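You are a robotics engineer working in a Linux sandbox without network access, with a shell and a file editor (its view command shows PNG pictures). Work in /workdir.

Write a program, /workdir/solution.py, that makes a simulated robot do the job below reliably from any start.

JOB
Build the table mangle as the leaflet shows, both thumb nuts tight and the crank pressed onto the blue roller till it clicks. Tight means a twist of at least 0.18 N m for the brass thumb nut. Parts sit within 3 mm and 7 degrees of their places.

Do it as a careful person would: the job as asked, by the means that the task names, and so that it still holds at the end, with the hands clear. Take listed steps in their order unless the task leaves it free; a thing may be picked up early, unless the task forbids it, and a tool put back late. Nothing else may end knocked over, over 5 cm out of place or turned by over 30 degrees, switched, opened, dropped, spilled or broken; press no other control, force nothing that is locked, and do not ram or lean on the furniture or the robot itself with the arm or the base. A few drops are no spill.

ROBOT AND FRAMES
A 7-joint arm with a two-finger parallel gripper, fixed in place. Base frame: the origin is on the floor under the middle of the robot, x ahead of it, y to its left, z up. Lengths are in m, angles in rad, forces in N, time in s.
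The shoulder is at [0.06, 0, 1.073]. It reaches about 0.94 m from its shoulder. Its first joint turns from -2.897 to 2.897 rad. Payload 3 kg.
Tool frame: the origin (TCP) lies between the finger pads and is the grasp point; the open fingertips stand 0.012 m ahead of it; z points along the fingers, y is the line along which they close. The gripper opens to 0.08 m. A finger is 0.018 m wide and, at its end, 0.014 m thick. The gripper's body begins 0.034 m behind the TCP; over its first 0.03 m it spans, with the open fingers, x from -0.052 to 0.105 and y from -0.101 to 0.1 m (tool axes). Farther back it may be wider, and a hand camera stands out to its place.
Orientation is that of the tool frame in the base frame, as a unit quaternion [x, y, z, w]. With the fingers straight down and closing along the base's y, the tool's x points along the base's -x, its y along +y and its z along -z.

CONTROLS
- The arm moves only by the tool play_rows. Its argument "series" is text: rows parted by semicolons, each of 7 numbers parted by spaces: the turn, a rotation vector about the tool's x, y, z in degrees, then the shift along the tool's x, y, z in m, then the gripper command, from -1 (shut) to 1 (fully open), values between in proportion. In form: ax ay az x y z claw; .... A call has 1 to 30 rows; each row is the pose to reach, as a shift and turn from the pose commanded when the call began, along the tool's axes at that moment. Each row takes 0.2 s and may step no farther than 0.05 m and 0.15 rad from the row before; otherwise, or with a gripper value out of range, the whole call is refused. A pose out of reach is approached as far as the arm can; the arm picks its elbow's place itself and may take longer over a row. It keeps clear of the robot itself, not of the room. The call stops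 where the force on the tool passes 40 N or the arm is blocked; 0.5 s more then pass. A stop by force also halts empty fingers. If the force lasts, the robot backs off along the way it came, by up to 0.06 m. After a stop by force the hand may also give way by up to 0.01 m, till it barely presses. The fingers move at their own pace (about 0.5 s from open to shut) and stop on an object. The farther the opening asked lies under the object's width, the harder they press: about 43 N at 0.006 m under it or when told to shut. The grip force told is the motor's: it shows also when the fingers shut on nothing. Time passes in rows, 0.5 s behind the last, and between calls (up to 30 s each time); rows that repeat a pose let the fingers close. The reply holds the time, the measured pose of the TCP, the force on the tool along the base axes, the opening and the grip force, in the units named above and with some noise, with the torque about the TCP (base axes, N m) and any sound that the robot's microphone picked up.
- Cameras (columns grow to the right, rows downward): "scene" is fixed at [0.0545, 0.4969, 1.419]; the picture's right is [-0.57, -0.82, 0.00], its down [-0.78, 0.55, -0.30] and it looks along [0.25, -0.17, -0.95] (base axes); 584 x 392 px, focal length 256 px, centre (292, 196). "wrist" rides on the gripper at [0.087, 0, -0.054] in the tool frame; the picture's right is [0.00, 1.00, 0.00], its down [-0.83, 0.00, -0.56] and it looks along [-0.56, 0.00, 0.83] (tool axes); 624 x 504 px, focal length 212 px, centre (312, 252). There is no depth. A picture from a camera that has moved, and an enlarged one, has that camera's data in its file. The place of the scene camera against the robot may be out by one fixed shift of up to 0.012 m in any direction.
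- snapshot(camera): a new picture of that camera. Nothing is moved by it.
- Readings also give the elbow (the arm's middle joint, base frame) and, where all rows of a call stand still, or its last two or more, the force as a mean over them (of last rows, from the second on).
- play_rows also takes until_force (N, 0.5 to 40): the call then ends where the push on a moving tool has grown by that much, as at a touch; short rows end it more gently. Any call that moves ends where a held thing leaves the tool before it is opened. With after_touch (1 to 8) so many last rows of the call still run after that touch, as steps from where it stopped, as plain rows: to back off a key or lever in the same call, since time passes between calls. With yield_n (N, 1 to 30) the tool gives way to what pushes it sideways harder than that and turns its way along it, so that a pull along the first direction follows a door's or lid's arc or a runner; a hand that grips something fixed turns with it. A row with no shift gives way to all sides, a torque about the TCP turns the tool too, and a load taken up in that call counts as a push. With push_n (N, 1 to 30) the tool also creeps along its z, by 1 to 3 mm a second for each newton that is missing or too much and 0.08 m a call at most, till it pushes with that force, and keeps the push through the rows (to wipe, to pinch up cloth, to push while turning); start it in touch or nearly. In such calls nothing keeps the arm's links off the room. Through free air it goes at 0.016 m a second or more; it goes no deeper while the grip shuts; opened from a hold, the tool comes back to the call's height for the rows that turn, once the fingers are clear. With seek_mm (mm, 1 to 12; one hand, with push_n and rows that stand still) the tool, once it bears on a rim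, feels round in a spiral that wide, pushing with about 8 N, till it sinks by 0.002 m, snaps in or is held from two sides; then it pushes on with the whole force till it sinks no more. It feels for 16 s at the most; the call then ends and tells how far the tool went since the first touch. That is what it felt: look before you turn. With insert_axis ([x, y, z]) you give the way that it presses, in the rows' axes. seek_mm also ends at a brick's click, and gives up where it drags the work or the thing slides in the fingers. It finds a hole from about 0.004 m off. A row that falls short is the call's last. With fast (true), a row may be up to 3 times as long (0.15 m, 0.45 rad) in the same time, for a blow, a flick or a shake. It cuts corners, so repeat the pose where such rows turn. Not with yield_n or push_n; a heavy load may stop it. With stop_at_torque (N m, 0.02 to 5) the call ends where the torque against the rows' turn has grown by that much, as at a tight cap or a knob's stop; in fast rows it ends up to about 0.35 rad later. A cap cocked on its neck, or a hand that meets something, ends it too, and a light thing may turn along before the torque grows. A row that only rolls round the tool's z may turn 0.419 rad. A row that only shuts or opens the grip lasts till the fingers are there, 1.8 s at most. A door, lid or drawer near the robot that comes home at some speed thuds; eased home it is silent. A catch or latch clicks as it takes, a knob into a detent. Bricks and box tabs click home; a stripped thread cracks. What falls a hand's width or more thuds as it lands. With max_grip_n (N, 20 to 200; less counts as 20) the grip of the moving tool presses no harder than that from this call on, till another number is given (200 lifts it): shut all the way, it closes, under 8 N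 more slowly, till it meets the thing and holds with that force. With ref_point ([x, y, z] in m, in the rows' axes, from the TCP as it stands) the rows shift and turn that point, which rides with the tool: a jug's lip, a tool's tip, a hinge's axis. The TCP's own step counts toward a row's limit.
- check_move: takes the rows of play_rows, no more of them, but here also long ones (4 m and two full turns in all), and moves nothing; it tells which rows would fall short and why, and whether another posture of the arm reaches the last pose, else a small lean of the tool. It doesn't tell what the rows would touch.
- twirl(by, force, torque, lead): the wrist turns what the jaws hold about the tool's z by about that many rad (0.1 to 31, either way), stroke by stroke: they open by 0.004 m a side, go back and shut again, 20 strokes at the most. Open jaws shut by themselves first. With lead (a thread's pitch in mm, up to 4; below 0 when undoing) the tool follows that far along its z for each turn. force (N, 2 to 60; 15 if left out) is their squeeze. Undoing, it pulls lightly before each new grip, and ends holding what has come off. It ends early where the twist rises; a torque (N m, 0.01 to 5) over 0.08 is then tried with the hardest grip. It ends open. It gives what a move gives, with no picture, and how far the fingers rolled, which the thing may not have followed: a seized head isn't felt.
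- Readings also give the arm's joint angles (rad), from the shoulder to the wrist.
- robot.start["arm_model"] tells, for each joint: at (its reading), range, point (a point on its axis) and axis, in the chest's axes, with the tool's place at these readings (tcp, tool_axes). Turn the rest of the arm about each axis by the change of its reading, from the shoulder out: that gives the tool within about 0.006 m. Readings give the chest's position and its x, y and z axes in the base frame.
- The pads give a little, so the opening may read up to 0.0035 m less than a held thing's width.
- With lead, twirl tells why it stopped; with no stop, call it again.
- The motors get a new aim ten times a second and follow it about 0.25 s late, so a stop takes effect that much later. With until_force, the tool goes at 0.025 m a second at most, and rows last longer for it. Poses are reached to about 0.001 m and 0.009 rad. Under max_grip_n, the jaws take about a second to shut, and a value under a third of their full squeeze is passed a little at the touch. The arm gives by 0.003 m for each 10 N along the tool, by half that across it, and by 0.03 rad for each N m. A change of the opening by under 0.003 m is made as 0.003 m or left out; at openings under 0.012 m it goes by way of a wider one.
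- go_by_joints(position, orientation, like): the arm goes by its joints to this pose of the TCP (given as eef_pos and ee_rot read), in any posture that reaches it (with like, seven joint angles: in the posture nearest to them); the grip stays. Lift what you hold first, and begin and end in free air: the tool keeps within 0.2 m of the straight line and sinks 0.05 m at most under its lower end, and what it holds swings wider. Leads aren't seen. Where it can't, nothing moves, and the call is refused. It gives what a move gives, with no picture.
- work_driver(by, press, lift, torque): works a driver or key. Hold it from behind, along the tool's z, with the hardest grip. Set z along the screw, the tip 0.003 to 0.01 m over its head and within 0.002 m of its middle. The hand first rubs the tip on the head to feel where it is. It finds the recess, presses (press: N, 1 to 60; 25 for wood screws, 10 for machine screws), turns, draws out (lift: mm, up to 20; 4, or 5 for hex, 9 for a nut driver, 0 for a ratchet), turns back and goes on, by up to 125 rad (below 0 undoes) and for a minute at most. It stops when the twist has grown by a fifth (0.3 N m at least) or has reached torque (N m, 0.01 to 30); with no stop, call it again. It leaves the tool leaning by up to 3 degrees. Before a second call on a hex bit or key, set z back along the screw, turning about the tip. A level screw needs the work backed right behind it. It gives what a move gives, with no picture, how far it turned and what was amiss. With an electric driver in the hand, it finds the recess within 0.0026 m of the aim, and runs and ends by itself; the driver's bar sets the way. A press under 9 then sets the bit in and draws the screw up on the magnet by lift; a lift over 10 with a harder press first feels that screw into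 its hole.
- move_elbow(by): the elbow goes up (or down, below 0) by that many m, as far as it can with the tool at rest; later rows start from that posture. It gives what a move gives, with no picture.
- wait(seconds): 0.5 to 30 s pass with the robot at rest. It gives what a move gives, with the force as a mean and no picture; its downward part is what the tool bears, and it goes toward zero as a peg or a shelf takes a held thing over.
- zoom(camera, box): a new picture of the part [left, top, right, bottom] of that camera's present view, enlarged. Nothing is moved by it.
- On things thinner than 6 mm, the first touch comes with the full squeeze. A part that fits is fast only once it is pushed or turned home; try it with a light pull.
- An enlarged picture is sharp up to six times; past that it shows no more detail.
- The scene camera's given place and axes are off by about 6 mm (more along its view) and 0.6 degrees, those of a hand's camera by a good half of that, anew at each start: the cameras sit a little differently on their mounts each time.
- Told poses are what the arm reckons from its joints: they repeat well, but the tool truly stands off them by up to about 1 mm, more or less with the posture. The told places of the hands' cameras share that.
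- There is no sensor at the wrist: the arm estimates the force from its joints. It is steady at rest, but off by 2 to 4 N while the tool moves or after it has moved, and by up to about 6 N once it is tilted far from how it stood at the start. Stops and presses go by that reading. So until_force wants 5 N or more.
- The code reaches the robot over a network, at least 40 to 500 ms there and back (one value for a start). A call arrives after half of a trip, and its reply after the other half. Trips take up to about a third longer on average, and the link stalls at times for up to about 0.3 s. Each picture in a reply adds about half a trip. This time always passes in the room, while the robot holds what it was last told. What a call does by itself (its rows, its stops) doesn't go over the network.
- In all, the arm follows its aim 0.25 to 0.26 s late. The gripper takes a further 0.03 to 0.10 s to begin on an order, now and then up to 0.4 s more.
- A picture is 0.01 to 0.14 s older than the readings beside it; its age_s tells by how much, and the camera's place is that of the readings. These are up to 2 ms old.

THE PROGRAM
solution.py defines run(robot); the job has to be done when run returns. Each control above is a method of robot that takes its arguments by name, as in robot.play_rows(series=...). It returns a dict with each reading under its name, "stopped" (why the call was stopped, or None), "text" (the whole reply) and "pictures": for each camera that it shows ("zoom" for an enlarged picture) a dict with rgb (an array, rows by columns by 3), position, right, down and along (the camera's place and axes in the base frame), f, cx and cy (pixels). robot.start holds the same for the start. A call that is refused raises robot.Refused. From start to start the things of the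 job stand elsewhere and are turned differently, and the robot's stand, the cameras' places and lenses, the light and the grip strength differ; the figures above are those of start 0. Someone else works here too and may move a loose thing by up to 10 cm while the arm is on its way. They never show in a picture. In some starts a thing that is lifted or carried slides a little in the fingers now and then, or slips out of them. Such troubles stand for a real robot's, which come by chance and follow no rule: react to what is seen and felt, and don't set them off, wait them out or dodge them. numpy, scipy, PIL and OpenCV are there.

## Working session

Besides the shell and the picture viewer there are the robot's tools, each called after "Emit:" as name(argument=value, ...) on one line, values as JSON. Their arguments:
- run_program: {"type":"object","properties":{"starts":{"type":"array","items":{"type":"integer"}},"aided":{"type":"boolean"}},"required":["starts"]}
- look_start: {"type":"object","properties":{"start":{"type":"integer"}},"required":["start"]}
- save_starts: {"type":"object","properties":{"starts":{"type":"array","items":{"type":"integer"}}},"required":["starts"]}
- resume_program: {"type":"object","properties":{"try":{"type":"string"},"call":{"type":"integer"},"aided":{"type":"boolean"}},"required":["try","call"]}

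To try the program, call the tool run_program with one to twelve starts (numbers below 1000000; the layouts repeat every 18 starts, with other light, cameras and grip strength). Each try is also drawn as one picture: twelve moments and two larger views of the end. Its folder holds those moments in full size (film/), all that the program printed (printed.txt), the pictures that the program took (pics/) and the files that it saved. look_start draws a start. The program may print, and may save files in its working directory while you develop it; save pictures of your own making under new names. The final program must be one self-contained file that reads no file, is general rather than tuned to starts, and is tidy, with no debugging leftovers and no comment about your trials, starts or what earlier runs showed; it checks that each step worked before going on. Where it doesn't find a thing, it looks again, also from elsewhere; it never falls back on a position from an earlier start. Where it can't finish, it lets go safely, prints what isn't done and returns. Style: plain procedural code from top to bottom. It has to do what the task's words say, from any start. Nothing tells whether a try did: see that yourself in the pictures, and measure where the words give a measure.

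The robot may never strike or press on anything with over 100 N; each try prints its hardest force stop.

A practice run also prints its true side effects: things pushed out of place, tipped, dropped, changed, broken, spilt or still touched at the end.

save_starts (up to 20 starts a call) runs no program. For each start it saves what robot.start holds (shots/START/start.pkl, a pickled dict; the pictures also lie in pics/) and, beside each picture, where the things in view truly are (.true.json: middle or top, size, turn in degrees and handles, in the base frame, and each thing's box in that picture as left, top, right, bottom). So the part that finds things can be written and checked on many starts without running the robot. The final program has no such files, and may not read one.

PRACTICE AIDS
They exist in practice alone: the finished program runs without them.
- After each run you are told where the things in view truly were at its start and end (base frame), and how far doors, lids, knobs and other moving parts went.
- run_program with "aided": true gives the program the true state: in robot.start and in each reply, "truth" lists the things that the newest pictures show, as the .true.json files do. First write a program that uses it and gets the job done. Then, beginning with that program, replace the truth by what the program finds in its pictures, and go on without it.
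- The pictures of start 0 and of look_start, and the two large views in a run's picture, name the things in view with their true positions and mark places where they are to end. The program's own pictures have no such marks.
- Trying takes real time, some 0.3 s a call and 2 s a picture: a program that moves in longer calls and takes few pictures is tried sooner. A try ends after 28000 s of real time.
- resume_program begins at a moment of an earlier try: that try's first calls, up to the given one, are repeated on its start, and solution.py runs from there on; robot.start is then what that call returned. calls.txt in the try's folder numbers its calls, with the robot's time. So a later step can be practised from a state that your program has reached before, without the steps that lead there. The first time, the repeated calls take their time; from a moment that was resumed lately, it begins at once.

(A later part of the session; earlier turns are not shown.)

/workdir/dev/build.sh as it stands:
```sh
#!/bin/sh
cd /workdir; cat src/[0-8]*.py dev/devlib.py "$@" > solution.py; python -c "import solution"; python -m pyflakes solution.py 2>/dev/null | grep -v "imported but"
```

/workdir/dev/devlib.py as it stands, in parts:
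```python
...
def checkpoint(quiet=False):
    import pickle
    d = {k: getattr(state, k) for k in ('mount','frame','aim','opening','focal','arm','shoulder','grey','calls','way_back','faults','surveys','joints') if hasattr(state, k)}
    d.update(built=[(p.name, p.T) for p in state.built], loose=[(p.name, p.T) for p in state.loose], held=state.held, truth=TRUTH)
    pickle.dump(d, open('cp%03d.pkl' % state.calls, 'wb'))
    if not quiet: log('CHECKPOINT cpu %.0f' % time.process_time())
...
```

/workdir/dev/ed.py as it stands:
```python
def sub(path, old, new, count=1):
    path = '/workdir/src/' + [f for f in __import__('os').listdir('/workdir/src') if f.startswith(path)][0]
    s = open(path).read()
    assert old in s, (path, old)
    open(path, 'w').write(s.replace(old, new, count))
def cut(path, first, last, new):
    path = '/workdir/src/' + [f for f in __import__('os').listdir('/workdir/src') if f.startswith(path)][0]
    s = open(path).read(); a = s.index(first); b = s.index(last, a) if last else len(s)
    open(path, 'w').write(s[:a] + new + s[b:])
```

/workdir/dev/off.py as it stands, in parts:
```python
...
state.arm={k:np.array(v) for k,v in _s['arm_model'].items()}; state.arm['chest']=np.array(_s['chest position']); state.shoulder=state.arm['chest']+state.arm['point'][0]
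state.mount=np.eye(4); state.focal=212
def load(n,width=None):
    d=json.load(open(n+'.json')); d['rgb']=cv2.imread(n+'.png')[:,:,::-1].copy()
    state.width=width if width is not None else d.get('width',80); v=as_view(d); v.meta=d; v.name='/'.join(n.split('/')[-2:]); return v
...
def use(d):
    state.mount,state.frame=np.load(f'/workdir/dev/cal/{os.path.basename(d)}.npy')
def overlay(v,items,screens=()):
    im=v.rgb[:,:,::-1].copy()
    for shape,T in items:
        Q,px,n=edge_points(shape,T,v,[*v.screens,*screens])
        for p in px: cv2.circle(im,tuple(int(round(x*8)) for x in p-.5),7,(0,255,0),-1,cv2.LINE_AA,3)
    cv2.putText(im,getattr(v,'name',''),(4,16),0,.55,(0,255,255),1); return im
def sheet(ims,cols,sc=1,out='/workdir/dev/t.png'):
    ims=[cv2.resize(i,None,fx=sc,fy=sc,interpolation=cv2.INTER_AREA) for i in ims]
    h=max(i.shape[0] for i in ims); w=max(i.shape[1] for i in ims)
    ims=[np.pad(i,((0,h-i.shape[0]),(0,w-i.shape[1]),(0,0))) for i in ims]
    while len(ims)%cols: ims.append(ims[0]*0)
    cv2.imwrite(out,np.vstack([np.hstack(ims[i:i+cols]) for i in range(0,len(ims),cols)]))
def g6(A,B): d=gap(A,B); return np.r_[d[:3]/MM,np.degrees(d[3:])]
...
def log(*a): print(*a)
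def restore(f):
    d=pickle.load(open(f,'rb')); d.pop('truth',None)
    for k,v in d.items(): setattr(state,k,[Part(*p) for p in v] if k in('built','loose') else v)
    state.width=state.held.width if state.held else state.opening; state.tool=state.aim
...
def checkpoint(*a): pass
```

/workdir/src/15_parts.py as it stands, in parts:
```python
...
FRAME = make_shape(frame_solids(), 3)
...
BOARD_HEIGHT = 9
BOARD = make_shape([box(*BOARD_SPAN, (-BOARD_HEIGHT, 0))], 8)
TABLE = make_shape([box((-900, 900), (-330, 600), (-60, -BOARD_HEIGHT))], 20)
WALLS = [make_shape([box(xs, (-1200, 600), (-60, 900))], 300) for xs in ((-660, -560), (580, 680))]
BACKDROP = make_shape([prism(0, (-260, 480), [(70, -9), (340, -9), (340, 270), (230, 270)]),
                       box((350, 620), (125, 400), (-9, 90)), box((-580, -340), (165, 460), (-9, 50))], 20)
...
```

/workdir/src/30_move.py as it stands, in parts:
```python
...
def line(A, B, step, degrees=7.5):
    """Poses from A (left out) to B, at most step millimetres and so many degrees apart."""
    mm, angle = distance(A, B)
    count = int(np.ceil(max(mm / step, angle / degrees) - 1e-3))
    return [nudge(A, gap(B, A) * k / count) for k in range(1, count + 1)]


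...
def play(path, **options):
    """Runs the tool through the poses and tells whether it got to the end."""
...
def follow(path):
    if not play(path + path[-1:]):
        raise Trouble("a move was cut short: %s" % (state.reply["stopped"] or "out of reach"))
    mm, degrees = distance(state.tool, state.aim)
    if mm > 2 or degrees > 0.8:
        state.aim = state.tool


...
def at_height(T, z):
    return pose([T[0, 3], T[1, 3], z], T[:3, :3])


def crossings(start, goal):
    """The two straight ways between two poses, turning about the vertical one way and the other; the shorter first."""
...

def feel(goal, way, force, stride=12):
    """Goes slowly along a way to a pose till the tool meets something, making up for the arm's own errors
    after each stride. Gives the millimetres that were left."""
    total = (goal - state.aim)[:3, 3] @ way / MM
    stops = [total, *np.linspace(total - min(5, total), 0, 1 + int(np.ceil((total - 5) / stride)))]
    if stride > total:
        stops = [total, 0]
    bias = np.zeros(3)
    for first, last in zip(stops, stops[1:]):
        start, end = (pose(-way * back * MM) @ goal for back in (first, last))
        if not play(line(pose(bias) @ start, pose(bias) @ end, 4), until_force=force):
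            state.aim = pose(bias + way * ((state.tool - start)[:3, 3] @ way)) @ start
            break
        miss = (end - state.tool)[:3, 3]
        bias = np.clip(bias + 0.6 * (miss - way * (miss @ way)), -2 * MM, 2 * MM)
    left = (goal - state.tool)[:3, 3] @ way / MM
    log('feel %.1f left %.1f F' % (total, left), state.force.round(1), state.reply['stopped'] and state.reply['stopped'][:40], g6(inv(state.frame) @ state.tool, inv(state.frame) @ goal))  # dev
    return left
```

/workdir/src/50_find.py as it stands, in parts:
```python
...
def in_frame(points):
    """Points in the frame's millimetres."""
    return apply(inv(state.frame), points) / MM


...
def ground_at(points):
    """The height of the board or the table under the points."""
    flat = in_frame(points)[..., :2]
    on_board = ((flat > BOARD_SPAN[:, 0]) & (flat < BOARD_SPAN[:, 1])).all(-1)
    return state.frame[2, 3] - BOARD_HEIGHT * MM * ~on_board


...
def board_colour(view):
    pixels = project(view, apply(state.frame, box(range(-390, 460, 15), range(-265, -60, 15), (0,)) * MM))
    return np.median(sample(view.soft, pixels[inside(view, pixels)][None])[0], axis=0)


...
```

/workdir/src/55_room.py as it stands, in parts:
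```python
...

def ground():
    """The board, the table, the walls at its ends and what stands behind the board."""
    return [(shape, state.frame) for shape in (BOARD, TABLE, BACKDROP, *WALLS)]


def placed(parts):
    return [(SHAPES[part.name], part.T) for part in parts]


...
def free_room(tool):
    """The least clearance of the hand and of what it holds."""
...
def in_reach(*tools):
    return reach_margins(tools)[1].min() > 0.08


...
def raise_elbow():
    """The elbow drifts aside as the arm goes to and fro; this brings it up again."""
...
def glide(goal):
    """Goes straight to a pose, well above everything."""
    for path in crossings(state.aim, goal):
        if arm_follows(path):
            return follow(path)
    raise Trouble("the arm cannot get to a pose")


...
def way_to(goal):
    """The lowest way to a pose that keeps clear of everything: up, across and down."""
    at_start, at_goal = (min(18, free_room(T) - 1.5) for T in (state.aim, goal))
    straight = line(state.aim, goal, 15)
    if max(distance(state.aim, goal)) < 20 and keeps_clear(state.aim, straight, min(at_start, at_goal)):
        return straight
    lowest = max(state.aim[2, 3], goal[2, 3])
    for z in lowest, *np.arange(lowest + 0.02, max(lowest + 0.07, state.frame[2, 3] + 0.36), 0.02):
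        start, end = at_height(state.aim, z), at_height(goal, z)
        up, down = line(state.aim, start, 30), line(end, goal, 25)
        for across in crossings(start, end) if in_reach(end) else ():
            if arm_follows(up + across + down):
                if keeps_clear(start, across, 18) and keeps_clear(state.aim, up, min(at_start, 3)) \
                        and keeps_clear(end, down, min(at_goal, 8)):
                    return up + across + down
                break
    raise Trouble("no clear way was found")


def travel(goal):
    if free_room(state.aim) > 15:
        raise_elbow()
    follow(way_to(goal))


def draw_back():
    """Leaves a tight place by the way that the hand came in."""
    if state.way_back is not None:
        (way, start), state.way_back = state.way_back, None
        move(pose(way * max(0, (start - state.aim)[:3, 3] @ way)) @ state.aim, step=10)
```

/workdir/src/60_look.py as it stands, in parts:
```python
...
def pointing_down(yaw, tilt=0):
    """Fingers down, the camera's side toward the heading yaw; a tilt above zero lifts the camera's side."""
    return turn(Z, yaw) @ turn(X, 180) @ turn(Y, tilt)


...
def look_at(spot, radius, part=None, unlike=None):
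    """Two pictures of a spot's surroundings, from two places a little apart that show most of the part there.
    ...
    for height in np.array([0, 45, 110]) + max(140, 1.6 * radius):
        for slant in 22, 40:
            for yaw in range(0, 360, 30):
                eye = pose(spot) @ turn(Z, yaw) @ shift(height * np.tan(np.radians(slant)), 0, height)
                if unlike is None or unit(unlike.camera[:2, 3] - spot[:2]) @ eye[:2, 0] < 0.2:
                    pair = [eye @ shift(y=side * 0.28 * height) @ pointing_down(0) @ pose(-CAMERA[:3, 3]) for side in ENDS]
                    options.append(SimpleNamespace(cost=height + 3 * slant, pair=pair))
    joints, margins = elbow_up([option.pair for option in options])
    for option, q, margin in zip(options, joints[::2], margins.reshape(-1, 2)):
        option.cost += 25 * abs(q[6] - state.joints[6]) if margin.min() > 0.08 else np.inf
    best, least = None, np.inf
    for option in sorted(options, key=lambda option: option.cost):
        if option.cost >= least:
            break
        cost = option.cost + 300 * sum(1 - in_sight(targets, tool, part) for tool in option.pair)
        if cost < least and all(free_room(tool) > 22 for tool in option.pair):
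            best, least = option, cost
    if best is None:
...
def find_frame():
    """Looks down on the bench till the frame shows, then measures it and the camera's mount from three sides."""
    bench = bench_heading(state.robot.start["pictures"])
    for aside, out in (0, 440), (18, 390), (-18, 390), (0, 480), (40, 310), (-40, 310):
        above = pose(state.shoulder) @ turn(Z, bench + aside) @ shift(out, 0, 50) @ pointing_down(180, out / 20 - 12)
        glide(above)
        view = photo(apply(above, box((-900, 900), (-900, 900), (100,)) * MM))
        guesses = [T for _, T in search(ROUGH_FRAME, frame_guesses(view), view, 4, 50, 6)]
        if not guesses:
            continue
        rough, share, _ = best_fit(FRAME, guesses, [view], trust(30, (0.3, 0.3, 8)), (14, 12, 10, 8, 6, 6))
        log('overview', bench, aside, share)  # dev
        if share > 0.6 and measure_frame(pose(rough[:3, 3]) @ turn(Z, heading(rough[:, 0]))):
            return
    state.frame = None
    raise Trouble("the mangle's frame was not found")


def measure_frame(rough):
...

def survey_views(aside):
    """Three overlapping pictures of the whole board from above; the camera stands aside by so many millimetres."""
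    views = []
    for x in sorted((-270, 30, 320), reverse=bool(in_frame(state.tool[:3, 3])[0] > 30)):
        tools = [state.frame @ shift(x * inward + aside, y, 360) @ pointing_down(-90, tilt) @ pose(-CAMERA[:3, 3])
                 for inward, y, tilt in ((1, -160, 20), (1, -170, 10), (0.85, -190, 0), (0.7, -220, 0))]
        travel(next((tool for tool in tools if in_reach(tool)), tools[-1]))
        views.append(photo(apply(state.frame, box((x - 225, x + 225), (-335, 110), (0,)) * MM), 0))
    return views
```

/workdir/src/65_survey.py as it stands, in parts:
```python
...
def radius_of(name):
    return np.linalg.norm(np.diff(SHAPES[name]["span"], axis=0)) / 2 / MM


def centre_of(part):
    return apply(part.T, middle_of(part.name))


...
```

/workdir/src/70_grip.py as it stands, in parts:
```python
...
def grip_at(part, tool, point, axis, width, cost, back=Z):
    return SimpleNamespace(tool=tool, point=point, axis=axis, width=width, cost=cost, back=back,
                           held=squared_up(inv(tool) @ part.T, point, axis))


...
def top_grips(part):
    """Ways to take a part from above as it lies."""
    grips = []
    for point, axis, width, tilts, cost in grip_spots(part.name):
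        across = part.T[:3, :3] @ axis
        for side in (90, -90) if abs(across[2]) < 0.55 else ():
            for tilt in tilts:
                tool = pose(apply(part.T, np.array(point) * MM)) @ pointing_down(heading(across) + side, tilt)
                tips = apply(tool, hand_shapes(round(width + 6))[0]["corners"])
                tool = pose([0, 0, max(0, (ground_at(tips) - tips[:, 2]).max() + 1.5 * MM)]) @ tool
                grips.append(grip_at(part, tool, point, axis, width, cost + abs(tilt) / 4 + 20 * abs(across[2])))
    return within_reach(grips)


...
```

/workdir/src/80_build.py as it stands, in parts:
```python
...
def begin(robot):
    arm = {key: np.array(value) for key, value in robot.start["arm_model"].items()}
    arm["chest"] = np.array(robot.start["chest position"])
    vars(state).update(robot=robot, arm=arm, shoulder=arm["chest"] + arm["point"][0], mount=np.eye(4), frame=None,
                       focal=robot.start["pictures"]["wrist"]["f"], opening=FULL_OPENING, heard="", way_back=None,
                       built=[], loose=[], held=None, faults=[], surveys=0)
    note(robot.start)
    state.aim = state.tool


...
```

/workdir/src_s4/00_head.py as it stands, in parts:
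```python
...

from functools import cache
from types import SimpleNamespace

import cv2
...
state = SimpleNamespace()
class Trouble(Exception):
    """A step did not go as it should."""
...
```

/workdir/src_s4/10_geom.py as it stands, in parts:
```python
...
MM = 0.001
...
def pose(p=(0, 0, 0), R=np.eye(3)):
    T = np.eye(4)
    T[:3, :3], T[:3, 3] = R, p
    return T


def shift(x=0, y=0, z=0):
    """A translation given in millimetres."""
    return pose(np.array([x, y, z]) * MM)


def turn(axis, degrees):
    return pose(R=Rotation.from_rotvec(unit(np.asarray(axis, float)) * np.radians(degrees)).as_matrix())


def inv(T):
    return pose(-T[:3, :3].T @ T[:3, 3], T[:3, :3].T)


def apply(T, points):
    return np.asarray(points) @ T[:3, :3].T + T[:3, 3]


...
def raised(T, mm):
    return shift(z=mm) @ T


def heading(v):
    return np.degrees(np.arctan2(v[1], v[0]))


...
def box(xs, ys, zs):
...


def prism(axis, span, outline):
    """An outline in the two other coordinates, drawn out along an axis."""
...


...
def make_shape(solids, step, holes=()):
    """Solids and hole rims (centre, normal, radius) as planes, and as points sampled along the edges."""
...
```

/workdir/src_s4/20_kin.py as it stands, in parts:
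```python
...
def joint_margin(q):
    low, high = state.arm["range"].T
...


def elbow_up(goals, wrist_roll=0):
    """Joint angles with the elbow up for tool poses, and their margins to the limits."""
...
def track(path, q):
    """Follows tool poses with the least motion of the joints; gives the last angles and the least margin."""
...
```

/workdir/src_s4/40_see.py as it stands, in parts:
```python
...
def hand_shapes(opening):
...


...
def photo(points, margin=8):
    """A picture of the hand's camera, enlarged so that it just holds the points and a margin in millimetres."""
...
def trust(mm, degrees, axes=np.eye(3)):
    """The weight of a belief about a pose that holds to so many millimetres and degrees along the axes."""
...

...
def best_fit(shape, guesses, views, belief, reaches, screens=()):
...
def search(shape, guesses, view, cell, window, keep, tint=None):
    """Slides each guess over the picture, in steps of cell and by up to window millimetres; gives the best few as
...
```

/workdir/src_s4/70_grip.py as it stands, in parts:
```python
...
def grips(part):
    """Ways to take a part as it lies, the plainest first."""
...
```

```bash
cd /workdir && cat > dev/o_leaf2.py <<'E'
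exec(open('/workdir/dev/off.py').read())
LEAFLET = make_shape([prism(0, (-210, 210), [(0, 0), (0, 3), (140, 265), (143, 264), (3, 0)])], 8)
ims=[]
for d in sorted(glob.glob('data/*')):
    use(d); v=load(d+'/over'); T=json.load(open(d+'/truth.json'))
    L=[t for t in T if 'leaf' in t['name']]
    t0=time.time()
    guesses=[state.frame@shift(x,y,-9)@turn(Z,yaw) for x in (-50,50,150) for y in (90,160) for yaw in range(-24,25,4)]
    r,g,b=np.moveaxis(v.soft/board_colour(v),-1,0)
    white=(np.abs(r-b)<0.2*r)&(g>1.3)
    found=search(LEAFLET,guesses,v,4,60,6)
    P,share,_=best_fit(LEAFLET,[T for _,T in found],[v],trust((30,30,.3),(.1,.1,8)),(14,12,10,8,6,6),[(FRAME,state.frame)])
    rel=inv(state.frame)@P
    tr=''
    if L:
        Tt=inv(state.frame)@pose([*L[0]['centre'][:2],.72])@turn(Z,L[0]['yaw'])@shift(y=-96.5); tr=g6(rel,Tt)[[0,1,5]]
    print(d,'%.2f'%share,(rel[:2,3]/MM).round(),'%.0f'%heading(rel[:,0]),tr,'%.1fs'%(time.time()-t0))
    ims.append(overlay(v,[(LEAFLET,P)])[250:])
sheet(ims,3,.8)
E
python dev/o_leaf2.py
```

```text
data/18 0.93 [-14. 154.] -6  0.1s
data/19 0.93 [-6. 85.] -1 [-1.38  4.46  0.11] 0.1s
data/20 0.95 [-47. 156.] 8 [-3.45  4.46 -0.59] 0.1s
data/21 0.95 [123. 102.] -4 [1.44 4.06 0.22] 0.1s
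data/22 0.90 [ 80. 159.] 10 [ 0.66  4.09 -0.39] 0.1s
data/23 0.94 [68. 90.] 2 [ 1.95  3.72 -0.17] 0.1s
data/24 0.94 [121. 129.] -9 [ 0.33  2.9  -0.42] 0.1s
data/25 0.55 [-70.  32.] 1 [-120.21 -115.3    10.06] 0.1s
data/26 0.95 [ 61. 110.] -8 [ 0.33  3.85 -0.6 ] 0.1s
data/27 0.60 [ -3. 103.] -3 [ 7.57 -3.86  5.22] 0.1s
data/28 0.94 [ -1. 128.] 7 [-1.07  4.68 -0.11] 0.1s
data/29 0.93 [35. 91.] -2 [-0.72  2.88 -0.18] 0.1s
data/30 0.95 [-29. 120.] 11 [-0.84  2.75 -0.37] 0.1s
data/33 0.95 [ -5. 146.] 18 [-2.95  3.05 -0.26] 0.1s
data/34 0.51 [110.  57.] -2 [168.53 -77.46 -12.49] 0.1s
```

View /workdir/dev/t.png

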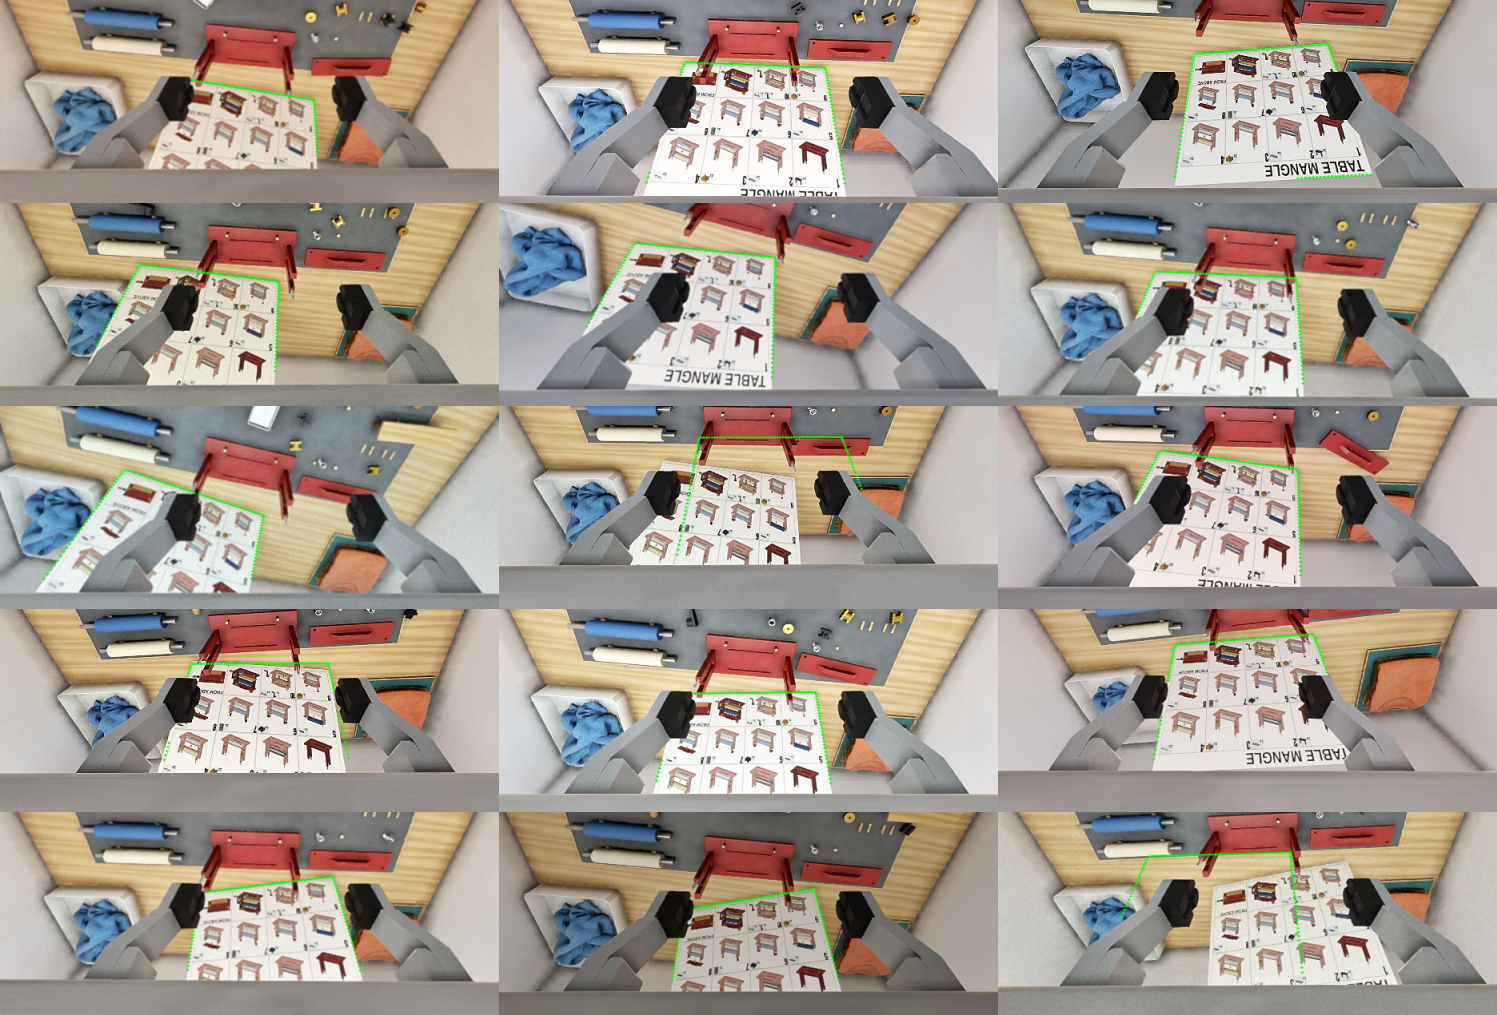

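```bash
cd /workdir && cat > dev/o_leaf2.py <<'E'
exec(open('/workdir/dev/off.py').read())
LEAFLET = make_shape([prism(0, (-210, 210), [(0, 0), (140, 265), (143, 263), (4, 0)])], 8)
ims=[]
for d in sorted(glob.glob('data/*')):
    use(d); v=load(d+'/over'); T=json.load(open(d+'/truth.json'))
    L=[t for t in T if 'leaf' in t['name']]
    t0=time.time()
    guesses=[state.frame@shift(x,y,-9)@turn(Z,yaw) for x in (-50,50,150) for y in (90,160) for yaw in range(-24,25,3)]
    state.grey=board_colour(v)
    r,g,b=np.moveaxis(v.soft/state.grey,-1,0)
    white=(np.abs(r-b)<0.2*r)&(g>1.3)
    import copy; w=copy.copy(v); w.rgb=np.dstack([white*255]*3).astype(np.uint8); w.soft=cv2.GaussianBlur(w.rgb.astype(np.float32),(0,0),.8)
    found=search(LEAFLET,guesses,w,4,60,6,white)
    P,share,_=best_fit(LEAFLET,[T for _,T in found],[w],trust((30,30,.3),(.1,.1,8)),(14,12,10,8,6,6),[(FRAME,state.frame)])
    rel=inv(state.frame)@P
    tr=''
    if L:
        Tt=inv(state.frame)@pose([*L[0]['centre'][:2],.72])@turn(Z,L[0]['yaw'])@shift(y=-96.5); tr=g6(rel,Tt)[[0,1,5]]
    print(d,'%.2f'%share,(rel[:2,3]/MM).round(),'%.0f'%heading(rel[:,0]),tr,'%.1fs'%(time.time()-t0))
    ims.append(overlay(w,[(LEAFLET,P)])[250:])
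sheet(ims,3,.8)
E
python dev/o_leaf2.py
```

```text
data/18 0.59 [-54. 157.] -6  0.1s
data/19 0.85 [-6. 85.] -1 [-1.66  4.28  0.03] 0.1s
data/20 0.47 [-42. 198.] 5 [ 1.09 46.68 -3.82] 0.1s
data/21 0.88 [123. 102.] -4 [1.96 4.01 0.28] 0.1s
data/22 0.45 [ 96. 184.] 12 [16.54 29.42  1.59] 0.1s
data/23 0.89 [68. 90.] 2 [ 1.65  3.49 -0.27] 0.1s
data/24 0.86 [122. 129.] -9 [ 0.93  2.7  -0.43] 0.1s
data/25 0.90 [ 51. 150.] -9 [0.44 3.09 0.42] 0.1s
data/26 0.86 [ 62. 112.] -7 [ 1.38  5.6  -0.5 ] 0.1s
data/27 0.62 [ 25. 106.] -8 [35.36 -1.28  0.16] 0.1s
data/28 0.44 [-14. 128.] 0 [-13.95   4.58  -6.6 ] 0.1s
data/29 0.56 [ 50. 117.] -1 [14.72 28.9   0.56] 0.1s
data/30 0.90 [-29. 119.] 11 [-0.92  1.82 -0.46] 0.1s
data/33 0.90 [ -5. 146.] 18 [-2.95  2.56 -0.36] 0.1s
data/34 0.88 [-60. 138.] 10 [-1.5   3.15 -0.51] 0.1s
```

View /workdir/dev/t.png

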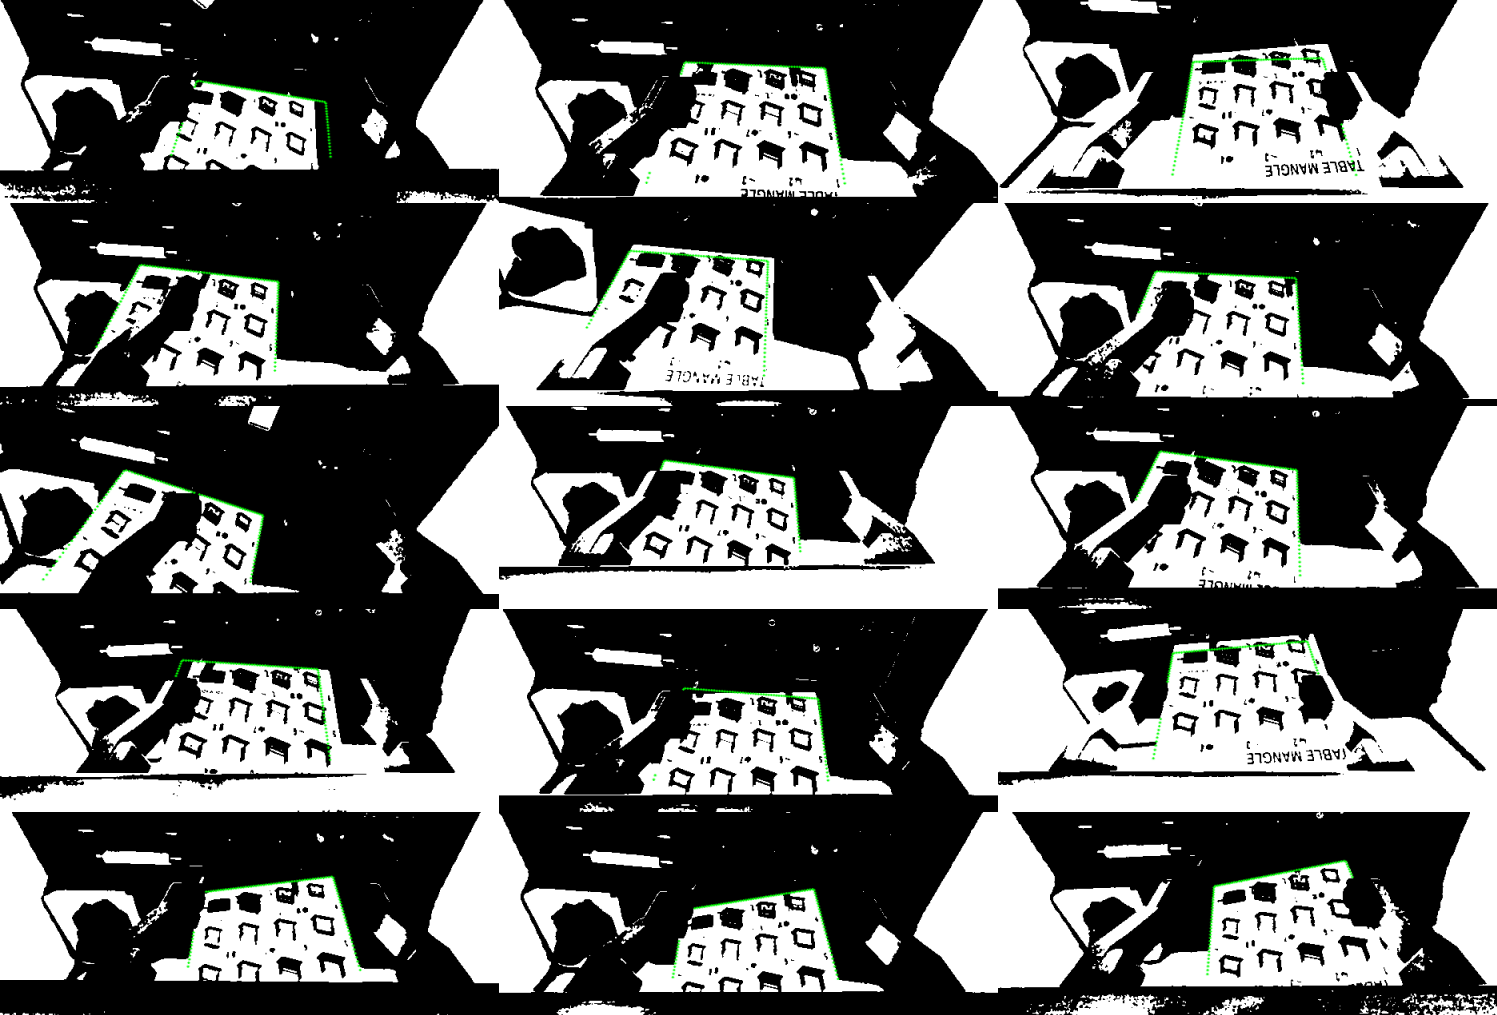

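```bash
cd /workdir && cat > dev/o_leaf2.py <<'E'
exec(open('/workdir/dev/off.py').read())
LEAFLET = make_shape([prism(0, (-210, 210), [(0, 0), (140, 265), (143, 263), (4, 0)])], 8)
ims=[]
for d in sorted(glob.glob('data/*')):
    use(d); v=load(d+'/over'); T=json.load(open(d+'/truth.json'))
    L=[t for t in T if 'leaf' in t['name']]
    t0=time.time()
    guesses=[state.frame@shift(x,y,-9)@turn(Z,yaw) for x in range(-100,181,40) for y in range(80,181,20) for yaw in range(-21,22,3)]
    found=search(LEAFLET,guesses,v,4,16,40)
    P,share,_=best_fit(LEAFLET,[T for _,T in found],[v],trust((30,30,.3),(.1,.1,8)),(14,12,10,8,6,6),[(FRAME,state.frame)])
    rel=inv(state.frame)@P
    tr=''
    if L:
        Tt=inv(state.frame)@pose([*L[0]['centre'][:2],.72])@turn(Z,L[0]['yaw'])@shift(y=-96.5); tr=g6(rel,Tt)[[0,1,5]]
    print(d,'%.2f'%share,(rel[:2,3]/MM).round(),'%.0f'%heading(rel[:,0]),tr,'%.1fs'%(time.time()-t0))
E
python dev/o_leaf2.py
```

```text
data/18 0.93 [-14. 154.] -6  0.5s
data/19 0.93 [-6. 85.] -1 [-1.6   4.4   0.08] 0.5s
data/20 0.80 [-46. 155.] 9 [-2.36  3.71 -0.19] 0.5s
data/21 0.94 [123. 102.] -5 [1.43 3.93 0.17] 0.5s
data/22 0.88 [ 80. 159.] 10 [ 0.63  4.01 -0.43] 0.5s
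data/23 0.95 [68. 90.] 2 [ 2.23  3.58 -0.17] 0.5s
data/24 0.95 [121. 129.] -9 [ 0.39  2.74 -0.41] 0.5s
data/25 0.94 [ 51. 150.] -9 [0.18 2.91 0.38] 0.5s
data/26 0.95 [ 61. 110.] -8 [ 0.27  3.74 -0.62] 0.5s
data/27 0.89 [-10. 111.] -9 [ 0.4   3.52 -0.04] 0.5s
data/28 0.94 [ -1. 128.] 7 [-1.33  4.57 -0.18] 0.5s
data/29 0.93 [35. 90.] -2 [-0.44  2.67 -0.18] 0.5s
data/30 0.94 [-29. 120.] 11 [-1.01  2.61 -0.42] 0.5s
data/33 0.94 [ -5. 146.] 18 [-3.    2.94 -0.32] 0.5s
data/34 0.95 [-60. 138.] 10 [-1.77  3.03 -0.47] 0.5s
```

```bash
cd /workdir && cp -r src src_s5 && python - <<'E'
exec(open('dev/ed.py').read())
cut('15','BACKDROP = make_shape','PALM = ','''BASKETS = make_shape([box((350, 620), (125, 400), (-9, 90)), box((-580, -340), (165, 460), (-9, 50))], 20)
LEAFLET = make_shape([prism(0, (-210, 210), [(0, 0), (140, 265), (143, 263), (4, 0)])], 8)
LEAFLET_STAND = make_shape([prism(0, (-214, 214), [(-4, 0), (138, 269), (194, 269), (194, 0)])], 20)
''')
cut('55','def ground():','def placed','''def ground():
    """The board, the table, the walls at its ends and what stands behind the board."""
    return [(shape, state.frame) for shape in (BOARD, TABLE, BASKETS, *WALLS)] + state.leaflet


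''')
sub('60','''        if share > 0.6 and measure_frame(pose(rough[:3, 3]) @ turn(Z, heading(rough[:, 0]))):
            return
''','''        if share > 0.6 and measure_frame(pose(rough[:3, 3]) @ turn(Z, heading(rough[:, 0]))):
            view.camera = view.told @ state.mount
            return find_leaflet(view)
''')
sub('60','def survey_views(aside):','''def find_leaflet(view):
    """Measures where the leaflet stands, for the hand to keep clear of it; looks again from elsewhere if need be."""
    guesses = [state.frame @ shift(x, y, -BOARD_HEIGHT) @ turn(Z, yaw)
               for x in range(-140, 221, 40) for y in range(70, 211, 20) for yaw in range(-24, 25, 3)]
    for aside in 0, -130, 130, 0:
        found = [T for _, T in search(LEAFLET, guesses, view, 4, 16, 40)] or guesses[:1]
        T, share, _ = best_fit(LEAFLET, found, [view], trust((30, 30, 0.3), (0.1, 0.1, 8)), (14, 12, 10, 8, 6, 6),
                               [(FRAME, state.frame)])
        log('leaflet %.2f' % share, g6(T, state.frame), in_frame(T[:3, 3]))  # dev
        if share > 0.7:
            state.leaflet = [(LEAFLET_STAND, T)]
            return
        glide(state.frame @ shift(aside, -120, 330) @ pointing_down(-90, 10))
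        view = photo(apply(state.frame, box((-400, 450), (0, 300), (0, 260)) * MM))
    raise Trouble("the leaflet, which the hand has to keep clear of, was not found")


def survey_views(aside):''')
sub('70','''            for tilt in tilts:
                tool = pose(apply(part.T, np.array(point) * MM)) @ pointing_down(heading(across) + side, tilt)
                tips = apply(tool, hand_shapes(round(width + 6))[0]["corners"])
                tool = pose([0, 0, max(0, (ground_at(tips) - tips[:, 2]).max() + 1.5 * MM)]) @ tool
                grips.append(grip_at(part, tool, point, axis, width, cost + abs(tilt) / 4 + 20 * abs(across[2])))
''','''            for tilt, roll in product(tilts, (0, 4, -4) if part.name.endswith("roller") else (0,)):
                upright = pose(apply(part.T, np.array(point) * MM)) @ turn(part.T[:3, 0], roll)
                tool = upright @ pointing_down(heading(across) + side, tilt)
                tips = apply(tool, hand_shapes(round(width + 6))[0]["corners"])
                tool = pose([0, 0, max(0, (ground_at(tips) - tips[:, 2]).max() + 1.5 * MM)]) @ tool
                awkward = cost + abs(tilt) / 4 + abs(roll) + 20 * abs(across[2])
                grips.append(grip_at(part, tool, point, axis, width, awkward, upright[:3, 2]))
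''')
sub('00','from functools import cache\n','from functools import cache\nfrom itertools import product\n')
sub('80','built=[], loose=[], held=None,','built=[], loose=[], leaflet=[], held=None,')
E
sed -i "s/'surveys','joints')/'surveys','joints','leaflet')/" dev/devlib.py; sed -i "s/^state.mount=np.eye(4); state.focal=212/state.mount=np.eye(4); state.focal=212; state.leaflet=[]/" dev/off.py
grep -n "\[13[0-9]\]\|\[14[0-9]\]" runs/028_start11/log.txt | cut -c1-200 | head -40; grep "^13[89]\|^14[01]" runs/028_start11/replies.txt | cut -c1-420
```

```text
102:[132] hover fit 0.90 [ 0.4  0.3  0.6 -0.5  0.4 -0.9]
103:[134] feel 30.0 left -0.2 F [-0.1 -0.4  2.7] None [ 0.2 -1.  -0.2 -0.2  0.2  0.3]
104:[135] gripped w 22.8 of 23.0 F [ 0.  -0.5  2.5] [-0.8  0.5 -0.1  0.3 -0.1 -0.2]
105:[136] in hand 0.88/0.91 w 22.8 [-0.5  0.2  0.1 -0.2  0.1 -0.4] [-0.6  0.2  0.3 -0.3  0.9 -0.5]
106:[137] put down brass bearing [ -18.02 -240.66   16.19] tilt 32 lean 1 tested 1
107:[139] feel 20.0 left 0.1 F [-1.1 -0.1  2.4] None [ 0.3 -0.7  0.1 -0.1  0.2  0.2]
108:[141] TROUBLE no clear way was found
109:[141] CHECKPOINT cpu 103
110:[141] TROUBLE no clear way was found
111:[141] CHECKPOINT cpu 104
112:[141] TROUBLE no clear way was found
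113:[141] CHECKPOINT cpu 105
114:[141] TROUBLE no clear way was found
115:[141] CHECKPOINT cpu 107
116:[141] TROUBLE no clear way was found
117:[141] CHECKPOINT cpu 108
118:[141] TROUBLE no clear way was found
119:[141] CHECKPOINT cpu 110
120:[141] TROUBLE no clear way was found
121:[141] CHECKPOINT cpu 111
122:[142] elbow 0.041 [-1.85  0.32  0.67  2.72  0.96  0.43  0.48] [-0.5  0.1 -0.2  0.2 -0.1  0.2]
123:[144] END ['the brass bearing could not be fitted', 'still to be fitted: brass bearing, plain roller, blue roller, black bearing, black bearing, spring, spring, top bar, thumb nut, thumb nut, cran
138 play_rows {} t: 281.1 | eef_pos: [0.2595, -0.2811, 0.765] | ee_rot: [0.928, 0.25, 0.266, -0.072] | ft_force: [-1.2, 0.0, 0.2] | ft_torque: [0.11, 0.04, -0.03] | grip_width: 0.0228 | finger_force: 39.0 | joint angles: [-2.278, 0.607, 0.967, 2.793, 0.236, 0.168, 1.023] | elbow: [-0.0298, -0.211, 1.3061] | joints allow a turn about the tool's z of: [1.571, -5.76] | chest position: [-0.0001, 0.0002, 1.0729] | chest a
139 play_rows {'until_force': 7} t: 282.7 | eef_pos: [0.2595, -0.2815, 0.7456] | ee_rot: [0.928, 0.25, 0.267, -0.073] | ft_force: [-1.1, -0.1, 2.4] | ft_torque: [0.26, 0.06, 0.05] | grip_width: 0.0228 | finger_force: 38.9 | joint angles: [-2.201, 0.667, 0.88, 2.765, 0.223, 0.124, 1.004] | elbow: [-0.0281, -0.2292, 1.2889] | joints allow a turn about the tool's z of: [1.745, -5.76] | chest position: [-0.0001, 0.0002, 
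140 play_rows {} t: 283.7 | eef_pos: [0.2597, -0.2815, 0.7444] | ee_rot: [0.928, 0.25, 0.267, -0.073] | ft_force: [-1.1, -0.5, 1.6] | mean force: [-1.04, -0.41, 2.13] | ft_torque: [0.21, 0.03, 0.07] | grip_width: 0.0326 | finger_force: 0.1 | joint angles: [-2.197, 0.668, 0.874, 2.765, 0.223, 0.12, 1.002] | elbow: [-0.0281, -0.2292, 1.2879] | joints allow a turn about the tool's z of: [1.745, -5.76] | chest position: 
141 play_rows {} t: 285.2 | eef_pos: [0.242, -0.2916, 0.7774] | ee_rot: [0.928, 0.25, 0.267, -0.073] | ft_force: [0.0, -1.0, -1.8] | ft_torque: [0.33, 0.02, 0.09] | grip_width: 0.0326 | finger_force: 0.0 | joint angles: [-2.386, 0.565, 1.019, 2.793, 0.199, 0.241, 1.025] | elbow: [-0.0419, -0.192, 1.3168] | joints allow a turn about the tool's z of: [1.571, -5.585] | chest position: [-0.0001, 0.0002, 1.0729] | chest a
```

```bash
cd /workdir && cat > dev/o_way.py <<'E'
exec(open('/workdir/dev/off.py').read())
restore('runs/028_start11/cp141.pkl'); state.leaflet=[]
print(state.joints, state.arm['range'].T, joint_margin(state.joints), free_room(state.aim))
print('elbow up', elbow_up(state.aim))
for mm in (10,20,40,60,100,150):
    print(mm, track(line(state.aim,raised(state.aim,mm),30),state.joints))
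goals=[]
def travel(g): goals.append(g); raise Trouble('x')
part=state.loose[-1]; print(part.name,in_frame(centre_of(part)))
try: look_at(centre_of(part), radius_of(part.name)+10, part)
except Trouble: pass
g=goals[0]; print(in_frame(g[:3,3]), heading(g[:,0]), heading(state.aim[:,0]), elbow_up(g))
lowest=max(state.aim[2,3],g[2,3])
for z in lowest, lowest+.04, lowest+.1:
    start,end=at_height(state.aim,z),at_height(g,z)
    up,down=line(state.aim,start,30),line(end,g,25)
    for across in crossings(start,end):
        print(z,in_reach(end),track(up,state.joints),track(up+across+down,state.joints))
E
python dev/o_way.py
```

```text
[-2.39  0.56  1.02  2.79  0.2   0.24  1.02] [[-2.86 -1.73 -2.86  0.1  -2.86 -0.58 -3.65]
 [ 2.86  1.73  2.86  3.04  2.86  3.12  2.08]] 0.2438699999999998 13.840131817653033
elbow up (array([[-1.13,  0.26,  0.  ,  2.69,  1.19,  0.6 ,  0.35]]), array([0.35]))
10 (array([-2.44,  0.54,  1.08,  2.8 ,  0.21,  0.27,  1.03]), np.float64(0.2332104678151068))
20 (array([-2.49,  0.51,  1.14,  2.81,  0.23,  0.29,  1.04]), np.float64(0.22418160373044627))
40 (array([-2.62,  0.47,  1.29,  2.83,  0.25,  0.35,  1.05]), np.float64(0.20913221086534284))
60 (array([-2.78,  0.43,  1.46,  2.84,  0.28,  0.41,  1.06]), np.float64(0.08638602362378744))
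100 (array([-3.12,  0.42,  1.81,  2.85,  0.26,  0.54,  1.12]), np.float64(-0.25657967554923067))
150 (array([-3.41,  0.52,  2.1 ,  2.85,  0.17,  0.69,  1.26]), np.float64(-0.547523961749413))
brass bearing [ -19.74 -240.68    7.88]
[  19.24 -270.79   94.18] 59.99999999993999 30.000000000082487 (array([[-1.08, -0.01,  0.  ,  2.95,  0.  ,  0.2 ,  1.01]]), array([0.09]))
0.8234864738007142 True (array([-2.66,  0.46,  1.34,  2.83,  0.26,  0.37,  1.05]), np.float64(0.19777682156122856)) (array([-2.73,  0.  ,  1.64,  2.95, -0.02,  0.2 ,  1.02]), np.int64(-1))
0.8234864738007142 True (array([-2.66,  0.46,  1.34,  2.83,  0.26,  0.37,  1.05]), np.float64(0.19777682156122856)) (array([-2.08,  0.67,  1.22,  2.54,  2.  , -0.7 ,  5.33]), np.float64(-3.249207937389715))
0.8634864738007142 False (array([-3.  ,  0.41,  1.69,  2.85,  0.29,  0.5 ,  1.09]), np.float64(-0.1381141999175286)) (array([-3.3 ,  0.02,  2.19,  2.95, -0.08,  0.2 ,  1.07]), np.float64(-0.6695580392868394))
0.8634864738007142 False (array([-3.  ,  0.41,  1.69,  2.85,  0.29,  0.5 ,  1.09]), np.float64(-0.1381141999175286)) (array([-1.52,  0.36,  0.55,  2.42,  2.7 , -0.45,  4.63]), np.float64(-2.5569281025397976))
0.9234864738007141 True (array([-3.39,  0.51,  2.08,  2.85,  0.17,  0.68,  1.25]), np.float64(-0.5296775564401379)) (array([-3.41,  0.02,  2.31,  2.95, -0.07,  0.2 ,  1.06]), np.float64(-0.8266959991852718))
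0.9234864738007141 True (array([-3.39,  0.51,  2.08,  2.85,  0.17,  0.68,  1.25]), np.float64(-0.5296775564401379)) (array([-5.56,  0.9 ,  4.84,  2.82,  1.44,  0.9 ,  6.37]), np.float64(-4.435853063960749))
```

```bash
cd /workdir && python - <<'E'
exec(open('dev/ed.py').read())
sub('55','''                    return up + across + down
                break
    raise Trouble("no clear way was found")


def travel(goal):
    if free_room(state.aim) > 15:
        raise_elbow()
    follow(way_to(goal))
''','''                    return up + across + down
                break
    return None


def easy_poses():
    """Upright poses of the tool, in its present direction from the shoulder, at which the arm has much play."""
    out = pose(state.shoulder) @ turn(Z, heading(state.aim[:3, 3] - state.shoulder))
    return [at_height(out @ shift(mm), state.frame[2, 3] + height * MM) @ pointing_down(yaw)
            for height in (130, 210, 290) for mm in (440, 520) for yaw in (180, 90, -90)]


def travel(goal):
    """Goes to a pose, by way of an easier one where the arm cannot get there at once."""
    for _ in range(2):
        if free_room(state.aim) > 6:
            raise_elbow()
        if (way := way_to(goal)) is not None:
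            return follow(way)
        log('DETOUR', state.joints, in_frame(state.aim[:3, 3]), in_frame(goal[:3, 3]), free_room(goal)); checkpoint()  # dev
        ways = (way_to(easy) for easy in easy_poses() if free_room(easy) > 18)
        follow(next((way for way in ways if way), []))
    raise Trouble("no clear way was found")
''')
sub('30','''def feel(goal, way, force, stride=12):
    """Goes slowly along a way to a pose till the tool meets something, making up for the arm's own errors
    after each stride. Gives the millimetres that were left."""
''','''def creep(goal, way, force, stride):
    """Goes slowly along a way to a pose till the push grows by so much, making up for the arm's own errors
    after each stride. Gives the millimetres that were left."""
''')
sub('30','''g6(inv(state.frame) @ state.tool, inv(state.frame) @ goal))  # dev
    return left
''','''g6(inv(state.frame) @ state.tool, inv(state.frame) @ goal))  # dev
    return left


def feel(goal, way, force, stride=12):
    """Creeps to a pose. The force reading wavers, so a stop on the way counts only where it comes again."""
    left = np.inf
    for _ in range(3):
        before, left = left, creep(goal, way, force, stride)
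        if left < 2 or before - left < 1.5:
            break
    return left
''')
sub('60','''option.cost += 25 * abs(q[6] - state.joints[6]) if margin.min() > 0.08 else np.inf''','''option.cost += 25 * abs(q[6] - state.joints[6]) + 400 * max(0, 0.22 - margin) if margin > 0.08 else np.inf''')
sub('60','''margins.reshape(-1, 2)):''','''margins.reshape(-1, 2).min(1)):''')
E
dev/build.sh
```

```text
(no output)
```

Emit:
run_program(starts=[3,11], aided=true)

```text
start 3: the program ran to its end; ended at 679 s after 408 calls; force stops 0; side effects: none; picture: runs/029_start3/film.png
truly, at the start (base frame, m): table mangle frame middle [0.491, 0.515, 0.808], turned -44.0 degrees; mangle gutter middle [0.352, 0.359, 0.737], turned 11.0 degrees; plain roller middle [0.731, 0.31, 0.748], turned -132.0 degrees; drive roller middle [0.687, 0.248, 0.748], turned -136.0 degrees; brass bearing middle [0.287, 0.526, 0.736], turned -123.0 degrees; black bearing middle [0.288, 0.452, 0.741], turned 23.0 degrees; coil spring middle [0.332, 0.596, 0.741], turned -44.0 degrees; brass bearing middle [0.268, 0.6, 0.736], turned -3.0 degrees; black bearing middle [0.164, 0.458, 0.741], turned 76.0 degrees; coil spring middle [0.231, 0.545, 0.741], turned 175.0 degrees; mangle top bar middle [0.316, 0.716, 0.742], turned -44.0 degrees; feed shelf middle [0.095, 0.562, 0.757], turned 157.0 degrees; brass thumb nut middle [0.149, 0.667, 0.737], turned -179.0 degrees; brass thumb nut middle [0.153, 0.731, 0.737], turned -170.0 degrees; black roller crank middle [0.611, 0.23, 0.739], turned -56.0 degrees; grey work board middle [0.44, 0.42, 0.732], turned -44.0 degrees
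truly, at the end (base frame, m): table mangle frame middle [0.489, 0.513, 0.808], turned -45.0 degrees; mangle gutter middle [0.496, 0.519, 0.749], turned -45.0 degrees; plain roller middle [0.496, 0.519, 0.78], turned -135.0 degrees; drive roller middle [0.505, 0.511, 0.818], turned 45.0 degrees; brass bearing middle [0.425, 0.59, 0.766], turned 135.0 degrees; black bearing middle [0.425, 0.589, 0.837], turned -45.0 degrees; coil spring middle [0.424, 0.587, 0.851], turned -6.0 degrees; brass bearing middle [0.567, 0.449, 0.766], turned -46.0 degrees; black bearing middle [0.566, 0.449, 0.837], turned 135.0 degrees; coil spring middle [0.565, 0.448, 0.851], turned -146.0 degrees; mangle top bar middle [0.316, 0.716, 0.742], turned -44.0 degrees; feed shelf middle [0.095, 0.562, 0.757], turned 157.0 degrees; brass thumb nut middle [0.149, 0.667, 0.737], turned -179.0 degrees; brass thumb nut middle [0.153, 0.731, 0.737], turned -170.0 degrees; black roller crank middle [0.611, 0.23, 0.739], turned -56.0 degrees; grey work board middle [0.44, 0.42, 0.732], turned -44.0 degrees
Trying again: the gutter did not go in.
Trying again: the spring does not sit as it should.
Trying again: the spring is no longer where it was.
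Trying again: no spring was found.
Trying again: no spring was found.
Trying again: no spring was found.
Trying again: no spring was found.
Trying again: no spring was found.
Trying again: no spring was found.
Not done: the spring could not be fitted; still to be fitted: spring, top bar, thumb nut, thumb nut, crank, feed shelf.

start 11: the program ran to its end; ended at 552 s after 229 calls; force stops 0; side effects: none; picture: runs/029_start11/film.png
truly, at the start (base frame, m): table mangle frame middle [0.411, -0.459, 0.808], turned -135.0 degrees; mangle gutter middle [0.187, -0.447, 0.737], turned 72.0 degrees; plain roller middle [0.203, -0.696, 0.748], turned 136.0 degrees; drive roller middle [0.142, -0.651, 0.748], turned 133.0 degrees; brass bearing middle [0.233, -0.232, 0.732], turned 60.0 degrees; black bearing middle [0.562, -0.056, 0.741], turned -135.0 degrees; coil spring middle [0.495, -0.301, 0.741], turned -135.0 degrees; brass bearing middle [0.486, -0.171, 0.736], turned 36.0 degrees; black bearing middle [0.695, -0.148, 0.738], turned 104.0 degrees; coil spring middle [0.443, -0.019, 0.728], turned 46.0 degrees; mangle top bar middle [0.615, -0.288, 0.742], turned -135.0 degrees; feed shelf middle [0.414, -0.15, 0.757], turned 47.0 degrees; brass thumb nut middle [0.514, -0.133, 0.737], turned 172.0 degrees; brass thumb nut middle [0.434, -0.27, 0.737], turned 142.0 degrees; black roller crank middle [0.047, -0.629, 0.739], turned -32.0 degrees
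truly, at the end (base frame, m): table mangle frame middle [0.411, -0.459, 0.808], turned -135.0 degrees; mangle gutter middle [0.315, -0.46, 0.753], turned 55.0 degrees; plain roller middle [0.203, -0.696, 0.748], turned 136.0 degrees; drive roller middle [0.142, -0.651, 0.748], turned 133.0 degrees; brass bearing middle [0.233, -0.232, 0.732], turned 60.0 degrees; black bearing middle [0.562, -0.056, 0.741], turned -135.0 degrees; coil spring middle [0.495, -0.301, 0.741], turned -135.0 degrees; brass bearing middle [0.486, -0.171, 0.736], turned 36.0 degrees; black bearing middle [0.695, -0.148, 0.738], turned 104.0 degrees; coil spring middle [0.443, -0.019, 0.728], turned 46.0 degrees; mangle top bar middle [0.615, -0.288, 0.742], turned -135.0 degrees; feed shelf middle [0.414, -0.15, 0.757], turned 47.0 degrees; brass thumb nut middle [0.514, -0.133, 0.737], turned 172.0 degrees; brass thumb nut middle [0.434, -0.27, 0.737], turned 142.0 degrees; black roller crank middle [0.047, -0.629, 0.739], turned -32.0 degrees; grey work board middle [0.318, -0.407, 0.732], turned -135.0 degrees
Trying again: the gutter has slipped out of the fingers.
Trying again: the hand cannot get at the gutter.
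Trying again: the hand cannot get at the gutter.
Trying again: the gutter is no longer where it was.
Trying again: the hand cannot get at the gutter.
Trying again: the hand cannot get at the gutter.
Trying again: the gutter is no longer where it was.
Trying again: the hand cannot get at the gutter.
Not done: the gutter could not be fitted; still to be fitted: gutter, brass bearing, brass bearing, plain roller, blue roller, black bearing, black bearing, spring, spring, top bar, thumb nut, thumb nut, crank, feed shelf.
```

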